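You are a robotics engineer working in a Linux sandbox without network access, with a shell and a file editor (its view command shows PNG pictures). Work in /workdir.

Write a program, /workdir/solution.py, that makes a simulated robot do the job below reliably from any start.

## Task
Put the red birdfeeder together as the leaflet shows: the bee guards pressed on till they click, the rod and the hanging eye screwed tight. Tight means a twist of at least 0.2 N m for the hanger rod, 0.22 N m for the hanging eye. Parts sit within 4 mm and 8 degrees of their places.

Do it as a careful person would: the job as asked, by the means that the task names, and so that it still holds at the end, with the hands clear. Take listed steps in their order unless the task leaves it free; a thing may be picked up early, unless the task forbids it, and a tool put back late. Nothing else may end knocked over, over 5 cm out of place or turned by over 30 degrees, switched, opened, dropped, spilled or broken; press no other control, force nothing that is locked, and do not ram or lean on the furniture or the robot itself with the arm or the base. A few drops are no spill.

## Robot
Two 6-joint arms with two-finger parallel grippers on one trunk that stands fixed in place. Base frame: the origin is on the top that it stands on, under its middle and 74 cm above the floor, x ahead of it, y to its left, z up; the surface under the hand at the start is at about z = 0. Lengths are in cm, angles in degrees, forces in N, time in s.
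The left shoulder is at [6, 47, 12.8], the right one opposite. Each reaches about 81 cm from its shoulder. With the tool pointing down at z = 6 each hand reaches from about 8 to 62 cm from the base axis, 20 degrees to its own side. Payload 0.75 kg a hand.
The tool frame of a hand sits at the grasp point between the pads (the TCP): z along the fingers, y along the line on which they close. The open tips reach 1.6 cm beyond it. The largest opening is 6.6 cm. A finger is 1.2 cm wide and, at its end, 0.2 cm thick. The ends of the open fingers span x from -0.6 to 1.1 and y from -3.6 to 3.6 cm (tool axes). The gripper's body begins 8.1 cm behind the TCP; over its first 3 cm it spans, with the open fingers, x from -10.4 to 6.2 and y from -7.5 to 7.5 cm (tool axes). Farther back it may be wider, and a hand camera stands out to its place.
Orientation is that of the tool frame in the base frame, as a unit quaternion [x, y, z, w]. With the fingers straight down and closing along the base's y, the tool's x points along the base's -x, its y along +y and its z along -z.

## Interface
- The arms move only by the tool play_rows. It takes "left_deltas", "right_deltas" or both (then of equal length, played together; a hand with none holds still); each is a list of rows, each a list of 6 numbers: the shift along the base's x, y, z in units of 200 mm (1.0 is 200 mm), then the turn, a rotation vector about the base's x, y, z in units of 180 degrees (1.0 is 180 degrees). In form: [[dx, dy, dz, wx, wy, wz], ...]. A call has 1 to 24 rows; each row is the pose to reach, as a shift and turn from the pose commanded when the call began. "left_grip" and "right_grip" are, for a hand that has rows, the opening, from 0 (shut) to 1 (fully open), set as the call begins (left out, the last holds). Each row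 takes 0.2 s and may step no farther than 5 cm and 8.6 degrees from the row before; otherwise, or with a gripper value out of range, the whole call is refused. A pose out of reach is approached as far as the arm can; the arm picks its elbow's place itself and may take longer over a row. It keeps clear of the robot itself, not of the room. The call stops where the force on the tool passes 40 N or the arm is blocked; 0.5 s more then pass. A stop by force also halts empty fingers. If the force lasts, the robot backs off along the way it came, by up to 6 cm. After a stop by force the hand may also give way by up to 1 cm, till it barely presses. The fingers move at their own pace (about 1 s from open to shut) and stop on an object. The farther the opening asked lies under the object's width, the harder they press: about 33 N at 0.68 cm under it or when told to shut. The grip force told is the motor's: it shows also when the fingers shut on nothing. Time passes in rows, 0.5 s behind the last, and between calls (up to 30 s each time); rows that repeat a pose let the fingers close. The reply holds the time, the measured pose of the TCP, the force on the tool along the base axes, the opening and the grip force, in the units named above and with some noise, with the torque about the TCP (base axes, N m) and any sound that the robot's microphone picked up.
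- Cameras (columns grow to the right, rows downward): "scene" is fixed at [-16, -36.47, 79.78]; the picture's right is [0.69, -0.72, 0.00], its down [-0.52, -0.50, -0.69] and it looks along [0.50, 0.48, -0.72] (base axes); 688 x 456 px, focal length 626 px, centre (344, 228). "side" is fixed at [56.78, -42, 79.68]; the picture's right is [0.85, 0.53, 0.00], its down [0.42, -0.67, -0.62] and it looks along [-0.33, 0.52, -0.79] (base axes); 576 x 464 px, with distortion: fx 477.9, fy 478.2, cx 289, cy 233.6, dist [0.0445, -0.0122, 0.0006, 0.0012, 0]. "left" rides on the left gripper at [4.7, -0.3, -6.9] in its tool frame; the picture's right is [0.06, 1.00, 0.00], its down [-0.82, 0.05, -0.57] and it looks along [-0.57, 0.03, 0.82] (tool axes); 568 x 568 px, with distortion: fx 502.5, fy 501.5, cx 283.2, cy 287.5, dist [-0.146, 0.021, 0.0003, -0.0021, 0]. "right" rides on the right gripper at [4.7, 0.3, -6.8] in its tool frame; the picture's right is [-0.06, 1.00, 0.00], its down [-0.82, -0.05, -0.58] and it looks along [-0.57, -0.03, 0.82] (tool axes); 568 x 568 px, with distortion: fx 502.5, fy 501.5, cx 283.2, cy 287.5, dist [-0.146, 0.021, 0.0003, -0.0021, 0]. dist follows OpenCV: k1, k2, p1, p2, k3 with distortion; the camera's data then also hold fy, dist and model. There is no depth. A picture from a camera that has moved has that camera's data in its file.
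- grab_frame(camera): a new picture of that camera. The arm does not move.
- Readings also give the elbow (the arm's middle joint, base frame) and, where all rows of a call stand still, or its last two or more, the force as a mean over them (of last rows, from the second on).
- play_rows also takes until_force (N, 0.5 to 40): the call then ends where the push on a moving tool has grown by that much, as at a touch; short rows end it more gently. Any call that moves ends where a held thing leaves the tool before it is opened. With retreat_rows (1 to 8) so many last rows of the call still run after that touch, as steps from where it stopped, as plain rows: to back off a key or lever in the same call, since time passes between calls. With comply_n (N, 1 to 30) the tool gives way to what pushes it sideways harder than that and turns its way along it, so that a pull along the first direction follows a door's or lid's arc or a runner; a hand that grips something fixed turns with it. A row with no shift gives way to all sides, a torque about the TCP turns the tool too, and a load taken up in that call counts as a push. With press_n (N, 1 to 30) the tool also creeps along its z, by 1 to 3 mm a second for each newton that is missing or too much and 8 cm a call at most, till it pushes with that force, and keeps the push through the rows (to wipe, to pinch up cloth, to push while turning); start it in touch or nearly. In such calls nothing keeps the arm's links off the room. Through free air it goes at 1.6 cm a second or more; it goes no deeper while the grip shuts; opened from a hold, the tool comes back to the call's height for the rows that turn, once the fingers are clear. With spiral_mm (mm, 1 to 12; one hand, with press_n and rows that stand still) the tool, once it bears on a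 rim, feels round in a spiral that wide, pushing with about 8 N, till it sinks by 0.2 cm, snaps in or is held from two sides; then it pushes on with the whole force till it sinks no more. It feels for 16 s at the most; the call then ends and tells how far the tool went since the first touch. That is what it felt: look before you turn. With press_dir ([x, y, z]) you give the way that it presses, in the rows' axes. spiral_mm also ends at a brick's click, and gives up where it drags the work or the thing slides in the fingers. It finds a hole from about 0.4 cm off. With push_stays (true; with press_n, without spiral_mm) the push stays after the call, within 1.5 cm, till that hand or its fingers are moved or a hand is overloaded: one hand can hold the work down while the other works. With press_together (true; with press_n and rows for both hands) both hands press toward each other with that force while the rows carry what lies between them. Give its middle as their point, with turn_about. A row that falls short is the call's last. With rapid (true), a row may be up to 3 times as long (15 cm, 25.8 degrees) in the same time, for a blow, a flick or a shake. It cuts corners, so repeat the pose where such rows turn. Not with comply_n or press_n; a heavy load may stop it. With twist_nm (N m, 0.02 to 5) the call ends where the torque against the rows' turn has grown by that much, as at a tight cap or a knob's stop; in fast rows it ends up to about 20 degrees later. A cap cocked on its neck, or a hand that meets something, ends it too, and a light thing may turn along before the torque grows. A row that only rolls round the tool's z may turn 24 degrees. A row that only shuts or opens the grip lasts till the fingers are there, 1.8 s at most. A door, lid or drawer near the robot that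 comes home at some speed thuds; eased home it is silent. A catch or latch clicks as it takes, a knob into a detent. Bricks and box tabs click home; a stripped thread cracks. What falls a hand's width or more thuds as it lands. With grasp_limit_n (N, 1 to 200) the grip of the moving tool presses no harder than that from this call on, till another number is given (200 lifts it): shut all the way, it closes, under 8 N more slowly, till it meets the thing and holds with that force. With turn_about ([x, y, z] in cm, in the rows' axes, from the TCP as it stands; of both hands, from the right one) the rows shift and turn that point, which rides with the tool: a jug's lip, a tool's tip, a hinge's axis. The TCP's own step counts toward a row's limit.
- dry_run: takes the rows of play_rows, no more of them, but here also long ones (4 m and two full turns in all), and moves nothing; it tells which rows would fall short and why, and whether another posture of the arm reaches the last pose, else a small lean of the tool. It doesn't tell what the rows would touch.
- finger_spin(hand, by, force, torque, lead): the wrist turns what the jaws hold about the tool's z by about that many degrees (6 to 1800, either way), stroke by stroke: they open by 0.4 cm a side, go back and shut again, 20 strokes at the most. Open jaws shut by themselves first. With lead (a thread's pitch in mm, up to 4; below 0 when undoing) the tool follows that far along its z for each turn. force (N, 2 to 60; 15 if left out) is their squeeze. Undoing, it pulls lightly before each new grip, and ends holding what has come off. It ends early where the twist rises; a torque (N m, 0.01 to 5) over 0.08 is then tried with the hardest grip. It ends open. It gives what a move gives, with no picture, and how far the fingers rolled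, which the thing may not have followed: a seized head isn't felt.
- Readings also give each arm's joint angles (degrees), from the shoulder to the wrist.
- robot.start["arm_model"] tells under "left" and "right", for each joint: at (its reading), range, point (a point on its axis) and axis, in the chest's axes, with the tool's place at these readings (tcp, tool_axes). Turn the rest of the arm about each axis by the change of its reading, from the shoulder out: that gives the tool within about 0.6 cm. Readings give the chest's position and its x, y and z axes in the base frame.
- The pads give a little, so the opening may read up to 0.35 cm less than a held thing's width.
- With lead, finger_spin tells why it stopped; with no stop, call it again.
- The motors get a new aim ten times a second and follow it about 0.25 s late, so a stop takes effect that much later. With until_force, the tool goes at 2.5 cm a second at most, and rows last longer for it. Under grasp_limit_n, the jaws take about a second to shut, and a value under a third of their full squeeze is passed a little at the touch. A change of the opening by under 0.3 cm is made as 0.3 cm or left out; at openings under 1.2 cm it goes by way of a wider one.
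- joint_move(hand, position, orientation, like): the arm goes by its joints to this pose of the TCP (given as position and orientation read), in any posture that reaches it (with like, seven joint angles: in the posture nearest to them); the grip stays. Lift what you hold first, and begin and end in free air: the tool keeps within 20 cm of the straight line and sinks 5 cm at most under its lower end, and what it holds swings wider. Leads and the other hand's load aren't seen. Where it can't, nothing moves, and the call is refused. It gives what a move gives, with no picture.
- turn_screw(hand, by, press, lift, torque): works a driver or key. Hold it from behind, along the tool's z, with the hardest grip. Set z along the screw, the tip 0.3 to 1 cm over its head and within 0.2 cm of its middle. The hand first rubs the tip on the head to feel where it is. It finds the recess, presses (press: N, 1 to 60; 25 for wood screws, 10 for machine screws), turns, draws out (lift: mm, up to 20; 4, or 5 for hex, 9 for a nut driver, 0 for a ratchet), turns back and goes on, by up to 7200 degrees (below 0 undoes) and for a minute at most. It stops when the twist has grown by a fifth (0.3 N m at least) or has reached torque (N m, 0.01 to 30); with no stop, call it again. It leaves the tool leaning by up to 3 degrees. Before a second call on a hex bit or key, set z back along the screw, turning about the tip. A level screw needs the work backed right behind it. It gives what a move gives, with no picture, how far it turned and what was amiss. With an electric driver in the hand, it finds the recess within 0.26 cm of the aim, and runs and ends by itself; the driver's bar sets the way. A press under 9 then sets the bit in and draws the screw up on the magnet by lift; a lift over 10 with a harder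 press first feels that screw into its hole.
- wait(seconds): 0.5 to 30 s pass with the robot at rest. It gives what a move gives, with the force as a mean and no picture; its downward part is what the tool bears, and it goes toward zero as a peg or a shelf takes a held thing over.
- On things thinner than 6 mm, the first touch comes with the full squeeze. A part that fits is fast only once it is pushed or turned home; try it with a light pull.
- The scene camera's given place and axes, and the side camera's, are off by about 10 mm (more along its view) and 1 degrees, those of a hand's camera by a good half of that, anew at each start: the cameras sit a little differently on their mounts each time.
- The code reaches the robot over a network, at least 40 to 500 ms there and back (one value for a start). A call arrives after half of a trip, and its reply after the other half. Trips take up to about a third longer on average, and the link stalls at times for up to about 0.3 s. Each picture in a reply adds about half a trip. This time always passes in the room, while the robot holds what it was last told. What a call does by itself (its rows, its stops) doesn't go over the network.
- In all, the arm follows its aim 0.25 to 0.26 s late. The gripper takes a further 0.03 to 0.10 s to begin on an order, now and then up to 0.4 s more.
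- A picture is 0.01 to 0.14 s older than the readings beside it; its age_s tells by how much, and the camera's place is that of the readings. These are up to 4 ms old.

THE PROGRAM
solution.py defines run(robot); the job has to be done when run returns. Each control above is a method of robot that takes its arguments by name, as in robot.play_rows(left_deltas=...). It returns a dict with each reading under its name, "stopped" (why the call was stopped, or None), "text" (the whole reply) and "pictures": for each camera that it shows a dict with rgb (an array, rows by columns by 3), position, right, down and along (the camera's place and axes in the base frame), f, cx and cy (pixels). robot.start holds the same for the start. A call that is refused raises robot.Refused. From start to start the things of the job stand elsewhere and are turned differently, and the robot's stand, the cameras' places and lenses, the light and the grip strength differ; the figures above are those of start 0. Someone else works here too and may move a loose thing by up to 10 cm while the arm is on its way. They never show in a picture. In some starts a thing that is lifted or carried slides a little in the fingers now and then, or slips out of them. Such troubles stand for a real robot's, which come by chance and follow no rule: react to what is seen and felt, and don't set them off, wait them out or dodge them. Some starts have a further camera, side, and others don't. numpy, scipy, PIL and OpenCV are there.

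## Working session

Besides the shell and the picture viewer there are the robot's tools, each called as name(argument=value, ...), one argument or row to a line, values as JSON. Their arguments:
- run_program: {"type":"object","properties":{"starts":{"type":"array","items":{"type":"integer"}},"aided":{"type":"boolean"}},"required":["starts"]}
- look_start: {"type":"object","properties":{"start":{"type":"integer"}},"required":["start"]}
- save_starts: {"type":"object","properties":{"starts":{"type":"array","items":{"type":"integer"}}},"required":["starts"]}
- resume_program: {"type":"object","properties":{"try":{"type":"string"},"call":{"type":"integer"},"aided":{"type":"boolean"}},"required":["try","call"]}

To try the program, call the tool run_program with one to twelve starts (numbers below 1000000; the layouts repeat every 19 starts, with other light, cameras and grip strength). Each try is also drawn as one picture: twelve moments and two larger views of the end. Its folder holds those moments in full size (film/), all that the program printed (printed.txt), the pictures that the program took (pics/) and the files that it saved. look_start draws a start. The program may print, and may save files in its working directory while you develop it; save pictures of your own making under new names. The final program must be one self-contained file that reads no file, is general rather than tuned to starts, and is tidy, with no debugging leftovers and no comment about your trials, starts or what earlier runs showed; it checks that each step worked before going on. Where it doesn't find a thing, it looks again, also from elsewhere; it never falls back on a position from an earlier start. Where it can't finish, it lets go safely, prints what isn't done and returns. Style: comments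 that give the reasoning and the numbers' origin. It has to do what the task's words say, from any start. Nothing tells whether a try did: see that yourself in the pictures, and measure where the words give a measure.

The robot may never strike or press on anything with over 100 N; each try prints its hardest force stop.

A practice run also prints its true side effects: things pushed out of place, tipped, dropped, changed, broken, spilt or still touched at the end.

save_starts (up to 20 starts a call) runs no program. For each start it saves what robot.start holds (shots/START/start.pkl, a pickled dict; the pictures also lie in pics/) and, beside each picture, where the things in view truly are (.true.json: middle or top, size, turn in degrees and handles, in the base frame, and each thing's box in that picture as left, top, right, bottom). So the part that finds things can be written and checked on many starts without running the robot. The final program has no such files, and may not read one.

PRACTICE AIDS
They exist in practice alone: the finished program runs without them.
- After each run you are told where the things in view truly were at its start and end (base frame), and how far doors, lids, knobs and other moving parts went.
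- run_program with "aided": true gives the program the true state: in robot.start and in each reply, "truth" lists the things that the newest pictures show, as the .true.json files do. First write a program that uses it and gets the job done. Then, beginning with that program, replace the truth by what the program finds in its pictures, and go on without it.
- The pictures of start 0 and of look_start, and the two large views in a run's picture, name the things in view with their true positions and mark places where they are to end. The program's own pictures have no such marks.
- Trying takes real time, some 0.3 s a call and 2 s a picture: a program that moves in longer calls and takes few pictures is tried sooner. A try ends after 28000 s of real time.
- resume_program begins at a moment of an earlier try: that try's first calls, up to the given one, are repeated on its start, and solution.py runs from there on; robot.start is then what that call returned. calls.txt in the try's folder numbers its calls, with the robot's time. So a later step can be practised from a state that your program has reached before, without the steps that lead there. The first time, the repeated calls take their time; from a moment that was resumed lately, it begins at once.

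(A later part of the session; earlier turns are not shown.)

View /workdir/runs/034_start106/film.png

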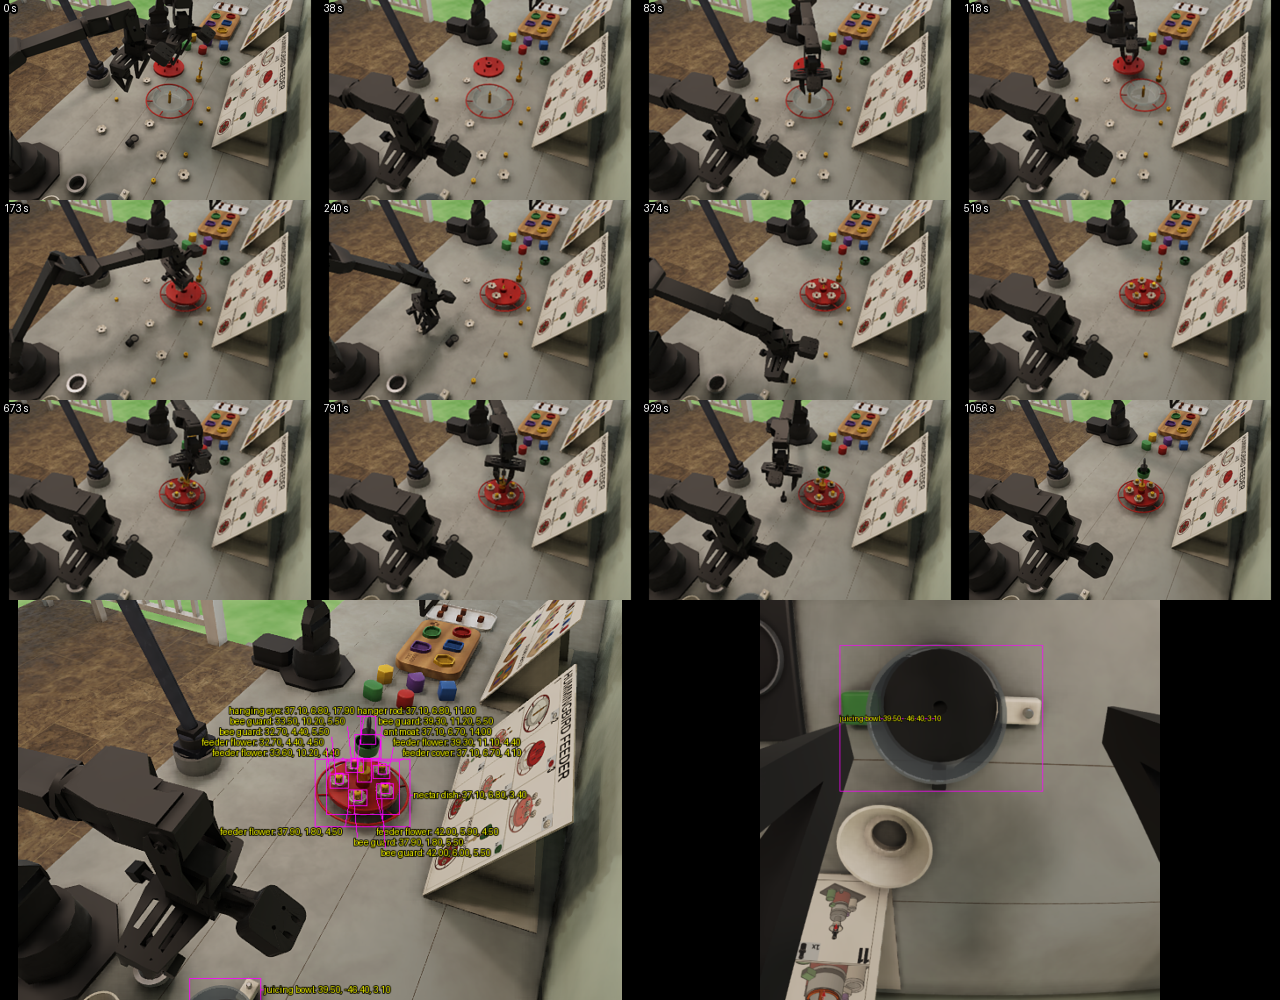

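```bash
cd /workdir && cp solution.py solution_034.py.bak && cp -r src src_034 && wc -l src/* && cat src/80_job*
```

```text
   82 src/10_head.py
  332 src/20_arm.py
   71 src/30_shot.py
  272 src/40_find.py
   83 src/50_calibrate.py
  150 src/60_room.py
  269 src/70_hands.py
  446 src/80_job.py
 1705 total
# -------------------------------------------------------------------- the job

@dataclass
class Seat:
    """How a kind of part goes onto the feeder. The heights were measured with the fingers."""
    target: Kind            # what it is put over
    foot: float             # the height of the part's foot once it is on
    home: float = None      # and once it is screwed home
    lean: tuple = (-24, 24)         # how far the hand may lean
    sight: tuple = (-0.25, 0, 1)    # a line of sight past the held part, in the tool frame

    @property
    def top(self):
        return self.target.height


# Leaning back, the camera could not see past the cover. Leaning by over 16 degrees, it sees a peg
# so slantwise that 2 mm of doubt in height are more than a flower's or guard's bore forgives.
SEATS = {COVER: Seat(POST, 2.6, lean=(0, 8), sight=(-1.66, 0, 1)),
         FLOWER: Seat(PEG, 3.8, lean=(-16, 16)),
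         GUARD: Seat(PEG, 4.7, lean=(-16, 16)),
         ROD: Seat(STUD, 6.1, 5.5, lean=(0, 0), sight=(-0.21, 0, 1)),
         MOAT: Seat(ROD_TOP, 12.7, sight=(-0.24, 0.35, 1)),
         EYE: Seat(ROD_TIP, 15.6, 15.3, lean=(0, 0))}
SEATS[KNURL] = SEATS[ROD]
# An upright hand reaches over the rod's top up to 52 cm from its shoulder; the feeder may yet slide.
WORK_REACH = 50.5
# The reading of the twist holds 0.06 N m of the wrist's own friction and 0.02 N m of noise.
# This leaves about 0.29 N m in the thread, a third more than the eye needs.
TIGHT = 0.35
TIP = np.array([0.3, 0, 1.6])       # the middle of the shut fingertips, in the tool frame
UPRIGHT = AXES[LEANS == 0][0]


class Job(Hands):
    def __init__(self, robot):
        super().__init__(robot)
        self.pegs = None        # their places, and how many parts each one bears, while that is sure
        self.first_peg = 0.0    # its bearing, by which the pegs keep their order while the cover turns a little
        self.pressed = np.zeros(5)      # how well each one's guard has been pressed
        self.lifts = 0          # how often the feeder has been lifted away from a stray part

    @property
    def dish(self):
        return max(self.candidates(DISH), key=lambda part: part.sightings)

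    @property
    def main(self):
        """The arm that does the screwing."""
        return self.nearest(self.dish.place)

    @property
    def clicks(self):
        return sum(arm.clicks for arm in self.arms)

    def inspect(self, arm):
        """Look at the feeder from above, while it has no rod: where it is, and what is on it."""
        dish = self.dish
        shot = self.regard(arm, dish.place + 5 * UP, 22)
        covered = COVER.shows(shot, dish.place + SEATS[COVER].foot * UP) > 0.8
        middle = (STUD if covered else POST).measure(shot, dish.place, 1.5)
        if not middle:
            dish.sightings = 0
            raise Trouble("the feeder isn't where it was")
        dish.place = middle.place
        self.loose[COVER.name] = int(not covered)
        if not covered:
            return
        # The five pegs stand 5 cm from the middle. Each has a dark dot on top, unless a guard hides it.
        # Glare makes the red cover as pale as a flower, but only a flower has an edge.
        round_about = dish.place + circle(5.0, 0, 360)
        pale = shot.rgb[..., 2] / (shot.rgb[..., 0] + 0.1) * ramp(shot.rgb[..., 0], 0.35, 0.5)

        def around(image, r, z):
            return shot.read(shot.project(round_about[:, None] + circle(r, z, 16)), image)

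        flower = np.median(around(pale, 1.25, 4.9) - around(pale, 2.05, 4.9), 1)
        guard = around(shot.tint("yellow"), 0.4, 6.4).mean(1)
        dot = (around(shot.tint("dim"), 0.07, PEG.height) - around(shot.tint("dim"), 0.27, PEG.height)).mean(1)
        best = (flower + guard + 2 * dot).reshape(5, 72).sum(0).argmax()
        self.first_peg += wrap(best - self.first_peg, 72)
        pegs = (round(self.first_peg) + 72 * np.arange(5)) % 360
        parts = np.where(guard[pegs] > 0.25, 2, flower[pegs] > 0.25)
        DBG.append(('pegs', flower[pegs], guard[pegs], dot[pegs]))
        if (dot[pegs][parts == 0] > 0.08).sum() < (parts == 0).sum() - 2:
            raise Trouble("the cover's pegs aren't to be seen")
        self.pegs = round_about[pegs], parts
        self.loose[FLOWER.name], self.loose[GUARD.name] = (parts < 1).sum(), (parts < 2).sum()

    def lookout(self, arm, kind, place, R, held):
        """Where the TCP has to be for the camera to see a place of the feeder past the held part."""
        seat = SEATS[kind]
        sight, camera = R @ seat.sight, R @ arm.camera[0]
        z = self.room.top + 1.2 - held[..., 2:] + camera[..., 2:]
        return place + seat.top * UP + sight * (z - seat.top) / sight[..., 2:] - camera

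    def fits(self, arm, kind, places, without):
        """The cost of setting a part on the feeder, by place, lean and yaw."""
        shape, places, without = hand(kind.opening, kind), places[:, None, None], [self.dish, *without]
        seated = places + SEATS[kind].foot * UP + grasp(kind, AXES)
        poses = [seated, seated + hover(kind, AXES), self.lookout(arm, kind, places, AXES, -grasp(kind, AXES))]
        cost = np.max([self.room.cost(arm, p, AXES, shape, without) for p in poses], 0)
        cost[:, (LEANS < SEATS[kind].lean[0]) | (LEANS > SEATS[kind].lean[1])] = np.inf
        return cost

    def routes(self, kind, places, part):
        """The arms that may set a part on the places, what that costs them, and what it costs from other spots."""
        arms = [self.main] if kind in (ROD, EYE) else self.arms
        fits = np.array([self.fits(arm, kind, places, [part]) for arm in arms])
        setting = fits.min((1, 3))[:, None, :, None]

        def onward(spots):
            cost = (np.array([self.room.holds(arm, kind, spots, [part]) for arm in arms]) + setting).min((0, 2))
            if kind.round:
                return cost.min(1)[:, None] + 0 * YAWS
            return np.minimum(cost, np.roll(cost, len(YAWS) // 2, 1))       # the eye is the same after half a turn

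        return arms, fits, onward

    def upright(self, kind, places):
        """The upright parts of a kind. Fallen ones are stood up last, when the table has the most room."""
        for _ in range(4):
            parts = self.candidates(kind)
            standing = [part for part in parts if not part.kind.rights]
            if standing:
                return standing
            self.turn_up(parts[0], self.routes(kind, places, parts[0])[2])
        raise Trouble(f"the {kind.name} doesn't stay upright")

    def fetch(self, kind, places):
        """Pick up a part with an arm that can set it on one of the places; gives the arm, place and axes.

        Where no arm can do both with ease, the part is first moved to a spot that suits.
        """
        parts, moved = self.upright(kind, places), False
        while True:
            plans = []
            for part in parts:
                arms, fits, onward = self.routes(kind, places, part)
                cost = np.array([self.room.grips(arm, part) for arm in arms]) + fits.min((1, 3))[..., None]
                # Far parts go first, while the pegs that their arm can reach are still free.
                rank = min(cost.min(), 99) if cost.min() > 4 else -apart(part.place, self.main.shoulder)
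                plans.append((rank, part, cost, fits, onward))
            _, part, cost, fits, onward = min(plans, key=lambda plan: plan[0])
            if moved or cost.min() <= 4 or not self.carry(part, onward, cost.min() + 1):
                break
            parts, moved = [part], True
        if not np.isfinite(cost.min()):
            raise Blocked(f"no arm gets the {kind.name} to its place", part)
        a, lean, yaw = least(cost)
        place, second = least(fits[a, :, lean])
        self.pick(arms[a], part, AXES[lean, yaw])
        return arms[a], places[place], AXES[lean, second]

    def sight(self, arm, place, R):
        """Look past the held part at where it is to go; gives the top of that."""
        kind, seat = arm.load.kind, SEATS[arm.load.kind]
        self.travel(arm, self.lookout(arm, kind, place, R, R @ arm.held), R)
        shot = arm.look()
        yaw = arm.load.yaw + bearing(-R[:, 0]) - bearing(-arm.upright[:, 0])
        held = kind.measure(shot, arm.spot(arm.held), 0.5, yaw, held=True)
        if not held or apart(held.place, arm.spot(arm.held)) > 0.15:
            raise Trouble(f"the {kind.name} has moved in the fingers")
        target = seat.target.measure(shot, place, 0.6 if seat.target is PEG else 0.9)
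        if not target:
            self.dish.sightings = 0
            raise Trouble(f"the {seat.target.name} isn't where it was")
        # The flat view past the cover can only confirm the place.
        return at_height(place if kind is COVER else target.place, seat.top)

    def insert(self, arm, target, R):
        """Lower the held part over the target; tells whether it went down to its seat."""
        def lower(z):
            # A part that catches stays up, where the soft arm presses it with 9 N for each cm too far.
            # It is then worked in, except for a wide flower, which would only tip between the fingers.
            if arm.sink(arm.held, z - 0.2) > 0.55 and arm.load.kind is not FLOWER:
                arm.wiggle(target, arm.held)
            return abs(arm.spot(arm.held)[2] - z) < 0.4

        seat = SEATS[arm.load.kind]
        arm.approach(target, arm.held, R, 0.1)
        if seat.top - seat.foot > 1:
            lower(seat.top - 0.75)
            if arm.spot(arm.held)[2] > seat.top - 0.4:
                return False
        if seat.top - seat.foot > 2:        # too long a way for the shoulder's arc
            arm.move(at_height(target, seat.foot + 0.3) - R @ arm.held, R, step=0.5, until_force=10)
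        return lower(seat.foot)

    def mount(self, kind, places):
        """Set a part on one of the places; gives the arm, which still holds it."""
        arm, place, R = self.fetch(kind, places)
        self.pegs = None
        for _ in range(3):
            target = self.sight(arm, place, R)
            if self.insert(arm, target, R):
                self.loose[kind.name] -= 1
                self.room.top = max(self.room.top, SEATS[kind].foot + kind.height)
                if SEATS[kind].target is not PEG:
                    self.dish.place = at_height(target, 0)
                return arm
            arm.sink(arm.held, SEATS[kind].top + 1.2)
        raise Trouble(f"the {kind.name} doesn't go on")

    def return_to(self, arm, kind):
        """Take the open hand down to a part that already sits on its thread."""
        R = AXES[least(self.fits(arm, kind, self.dish.place[None], [])[0])]
        foot = self.dish.place + SEATS[kind].foot * UP
        self.travel(arm, foot + grasp(kind, R) + hover(kind, R), R, 6.6)
        seen = kind.measure(arm.look(), foot, 2.0)
        if not seen:
            self.dish.sightings = 0
            raise Trouble(f"the {kind.name} isn't where it was")
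        self.dish.place = at_height(seen.place, 0)
        R = R if kind.round else turn([0, 0, wrap(seen.yaw - bearing(-R[:, 0]), 180)]) @ R
        arm.approach(seen.place + kind.grip[1] * UP, kind.pad, R, 0.3, kind.opening)

    def regrip(self, arm, kind, foot):
        """Find the part on its thread between the open fingers, and close them squarely on it."""
        yaw = bearing(-arm.pose()[1][:, 0])
        seen = kind.measure(arm.look(), at_height(self.dish.place, foot), 0.8, yaw, held=True)
        if not seen:
            raise Trouble(f"the {kind.name} isn't between the fingers")
        self.dish.place = at_height(seen.place, 0)
        target, R = seen.place + kind.grip[1] * UP, tool_axes(yaw if kind.round else seen.yaw)
        if apart(target, arm.spot(kind.pad)) > 0.15 or np.linalg.norm(turn_of(R @ arm.pose()[1].T)[:2]) > 1.2:
            arm.approach(target, kind.pad, R, 0.1)
        if abs(arm.spot(kind.pad)[2] - target[2]) > 0.15:
            arm.sink(kind.pad, target[2])
        arm.grip(0)
        if abs(arm.width - kind.width) > 0.35:
            raise Trouble(f"the fingers didn't close on the {kind.name} as they should")

    def tighten(self, arm):
        """Turn on in small steps and read the twist at rest; tells whether it gets tight in this stroke.

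        Only the table's friction holds the feeder, with 0.02 N m for each N of push. That spares the
        thread; where the feeder turns along too early, the push is raised.
        """
        for push in (17, 21, 25):
            arm.bear(-push * UP)
            twists = []
            while len(twists) < 7 and arm.spin_left() > 5:
                arm.spin(5, step=2.5)
                twists.append(arm.torque[2])
                if twists[-1] > TIGHT + 0.03 or sum(twists[-2:]) > 2 * TIGHT:
                    return True
            if max(twists, default=0) < 0.12:
                break
        return False

    def screw(self, arm, kind):
        """Screw a part tight that sits on its thread: quick strokes run it down till the twist rises."""
        seat, turned = SEATS[kind], 0.0
        period = 10 if kind.round else 180      # the eye's ring has to pass between the fingers
        arm.load = None
        arm.grip(kind.opening)
        for _ in range(20):
            arm.spin(-((330 - arm.spin_left()) // period * period))
            self.regrip(arm, kind, max(seat.foot - turned / 3600, seat.home))        # the pitch is 1 mm
            stroke = arm.spin_left()
            arm.bear(-12 * UP)
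            snug = arm.spin(stroke, twist_nm=0.15)["stopped"] or arm.torque[2] > 0.17
            tight = snug and self.tighten(arm)
            turned += stroke - arm.spin_left()
            self.dish.place = at_height(arm.spot(kind.pad), 0)      # a feeder that turns along also drifts
            arm.ease()
            arm.grip(kind.opening)
            if tight:
                arm.move(arm.pose()[0] + hover(kind, arm.pose()[1]), step=2.0)
                return
        raise Trouble(f"the {kind.name} doesn't get tight")

    def move_dish(self, handy, clear=None):
        """Carry the dish to the nearest spot where an arm, best the handy one, can work over the top of its rod.

        It stays 18 cm ahead of the mast, which the spinning hand needs and which keeps it off the table's
        edge. A place that is to be cleared ends 5 cm outside the perch.
        """
        def onward(spots):
            def far(place):
                return np.linalg.norm((spots - place)[:, :2], axis=1)

            cost = np.min([np.where(far(arm.shoulder) < WORK_REACH - 1, 3.0 * (arm is not handy), np.inf)
                           for arm in self.arms], 0)
            cost += np.where(spots[:, 0] >= 18, 0.5 * far(dish.place), np.inf)
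            if clear is not None:
                cost += 3 * np.maximum(DISH.radius + 5 - far(clear), 0)
            return cost[:, None] + 0 * YAWS

        dish = self.dish
        dish.kind = DISH if self.loose[COVER.name] else COVERED_DISH if self.loose[ROD.name] else TALL_DISH
        if not self.carry(dish, onward, 20):
            raise Trouble("there is no room for the dish within reach")

    def uncover(self, part):
        """Lift the feeder away from a part that lies against its perch, or that may have rolled under it.

        Three lifts are the most: a part that isn't free by then rides on the feeder, or is somewhere else.
        """
        dish = self.dish
        near = apart(part.place, dish.place) < DISH.radius + (5 if part.sightings else 15)
        if near and part.kind.name != DISH.name and self.lifts < 3:
            self.lifts += 1
            self.move_dish(self.main, dish.place + 9 * heading(bearing(part.place - dish.place)))

    # The steps. Each starts from what is seen, so that it can be taken up again after any trouble.

    def place_dish(self):
        """Leave the dish where it is, unless no arm could work over the top of its rod there."""
        if apart(self.dish.place, self.main.shoulder) > WORK_REACH:
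            self.move_dish(self.nearest(self.candidates(COVER)[0].place))
        self.inspect(self.main)

    def fit_cover(self):
        if self.loose[COVER.name]:
            self.release(self.mount(COVER, self.dish.place[None]))
        self.inspect(self.main)
        if self.loose[COVER.name]:
            raise Trouble("the cover isn't on the dish")

    def fit_on_peg(self, kind, left):
        """Add flowers or guards till only so many are left."""
        under = [FLOWER, GUARD].index(kind)
        if kind is GUARD:       # in case a flower has come off again
            self.fit_on_peg(FLOWER, 0)
        if not self.pegs:
            self.inspect(self.main)
        if self.loose[kind.name] > left:
            places, parts = self.pegs
            if under not in parts:
                raise Trouble(f"no peg is ready for a {kind.name}")
            clicks, arm = self.clicks, self.mount(kind, places[parts == under])
            if self.clicks > clicks:        # a guard that goes easily may snap home as it is set on
                self.pressed[np.linalg.norm(places - arm.spot(arm.held), axis=1).argmin()] += 3
            self.release(arm)
            self.inspect(arm if apart(arm.shoulder, self.dish.place) < 60 else self.main)
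        if self.loose[kind.name] > left:
            raise Trouble(f"the {kind.name} isn't on its peg")

    def press_guard(self, nth):
        """Press the next guard with the shut fingertips till it clicks; between the pads it would slide first."""
        self.fit_on_peg(GUARD, 0)
        if self.clicks >= nth or self.pressed.min() > 3:
            return
        peg = self.pressed.argmin()
        foot = self.pegs[0][peg] + SEATS[GUARD].foot * UP
        p = foot + (GUARD.height + 3.5) * UP - UPRIGHT @ TIP
        a, yaw = least([self.room.cost(arm, p, UPRIGHT, hand(0)) + 0.5 * (arm is not self.busy) for arm in self.arms])
        arm, R = self.arms[a], UPRIGHT[yaw]
        self.travel(arm, p[yaw], R, 0)
        guard = GUARD.measure(arm.look(), foot, 1.2)
        if not guard:
            raise Trouble("the bee guard isn't on its peg")
        top = guard.place + GUARD.height * UP
        arm.approach(top, TIP, R, 0.12)
        arm.sink(TIP, top[2] - 0.2)
        # The push leans inward, since the pegs stand near the dish's tipping edge.
        way = unit(0.12 * unit(at_height(self.dish.place - top, 0)) - UP)
        # A call is stopped once 40 N are passed, so a guard that has held out gets larger steps.
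        for force in range(15, 60, 4 if self.pressed[peg] == 0 else 10):
            stopped = arm.push(force * way, rows=1)["stopped"]
            # The click takes 0.1 cm: tips that sink more have slid off.
            if self.clicks >= nth or stopped or arm.spot(TIP)[2] < top[2] - 0.5:
                break
        arm.ease()
        arm.sink(TIP, top[2] + 1)
        # One that has clicked gets its turn again only when the others won't: the feeder may have been turned.
        # Once all have borne 40 N after that, they are home, and a click has gone unheard.
        self.pressed[peg] += 3 if self.clicks >= nth else 1
        if self.clicks < nth and self.pressed.min() <= 3:
            raise Trouble("the bee guard didn't click")

    def screw_on(self, kind, handle):
        if self.loose[kind.name]:
            self.mount(kind, self.dish.place[None])
        else:
            self.return_to(self.main, handle)
        self.screw(self.busy, handle)

    def fit_moat(self):
        self.room.top = ROD_TOP.height
        if self.loose[MOAT.name]:
            arm = self.mount(MOAT, self.dish.place[None])
            self.release(arm)
            self.loose[MOAT.name] = int(MOAT.shows(arm.look(), self.dish.place + SEATS[MOAT].foot * UP) < 0.5)
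        if self.loose[MOAT.name]:
            raise Trouble("the moat isn't on the rod")

    def recover(self):
        """Free the working hand, and find whatever has gone missing."""
        arm, self.pegs = self.busy, None
        if arm:
            arm.ease()
            if arm.load:
                arm.grip(0)
            if arm.load and arm.width < 0.4:
                arm.load.place, arm.load.sightings = at_height(arm.spot(arm.held), 0), 0
                self.room.parts.append(arm.load)
                arm.load = None
            if not arm.load:
                arm.grip(min(arm.width + 2.2, 6.6))
            p, R = arm.pose()
            arm.move(arm.within_reach(p + 1.5 * UP, R))
            arm.reckon()
            if arm.load:
                self.put_aside(arm)
        for part in [part for part in self.room.parts if not part.sightings]:
            self.search(part.kind, part.place)

    def persist(self, step, *arguments):
        """Take a step, and take it up again after each trouble; tells whether it got done."""
        trouble = None
        for _ in range(8):
            try:
                if trouble:
                    self.recover()
                if isinstance(trouble, Blocked):
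                    self.uncover(trouble.part)
                step(*arguments)
                return True
            except (Trouble, self.arms[0].robot.Refused) as error:
                trouble = error
                print(f"Trouble: {trouble}.")
        return False

    def finish(self):
        if self.busy:
            self.rest(self.busy)


def run(robot):
    job = Job(robot)
    steps = [("looking the table over", job.survey), ("the dish", job.place_dish), ("the cover", job.fit_cover),
             *[(f"{kind.name} {5 - left}", job.fit_on_peg, kind, left)
               for kind in (FLOWER, GUARD) for left in range(4, -1, -1)],
             *[(f"pressing bee guard {n}", job.press_guard, n) for n in range(1, 6)],
             ("the rod", job.screw_on, ROD, KNURL), ("the moat", job.fit_moat), ("the eye", job.screw_on, EYE, EYE)]
    while steps and job.persist(*steps[0][1:]):
        steps.pop(0)
    if steps:
        print("Not done:", ", ".join(step[0] for step in steps))
        job.persist(job.recover)
    else:
        print("The feeder is put together.")
    job.persist(job.finish)
```

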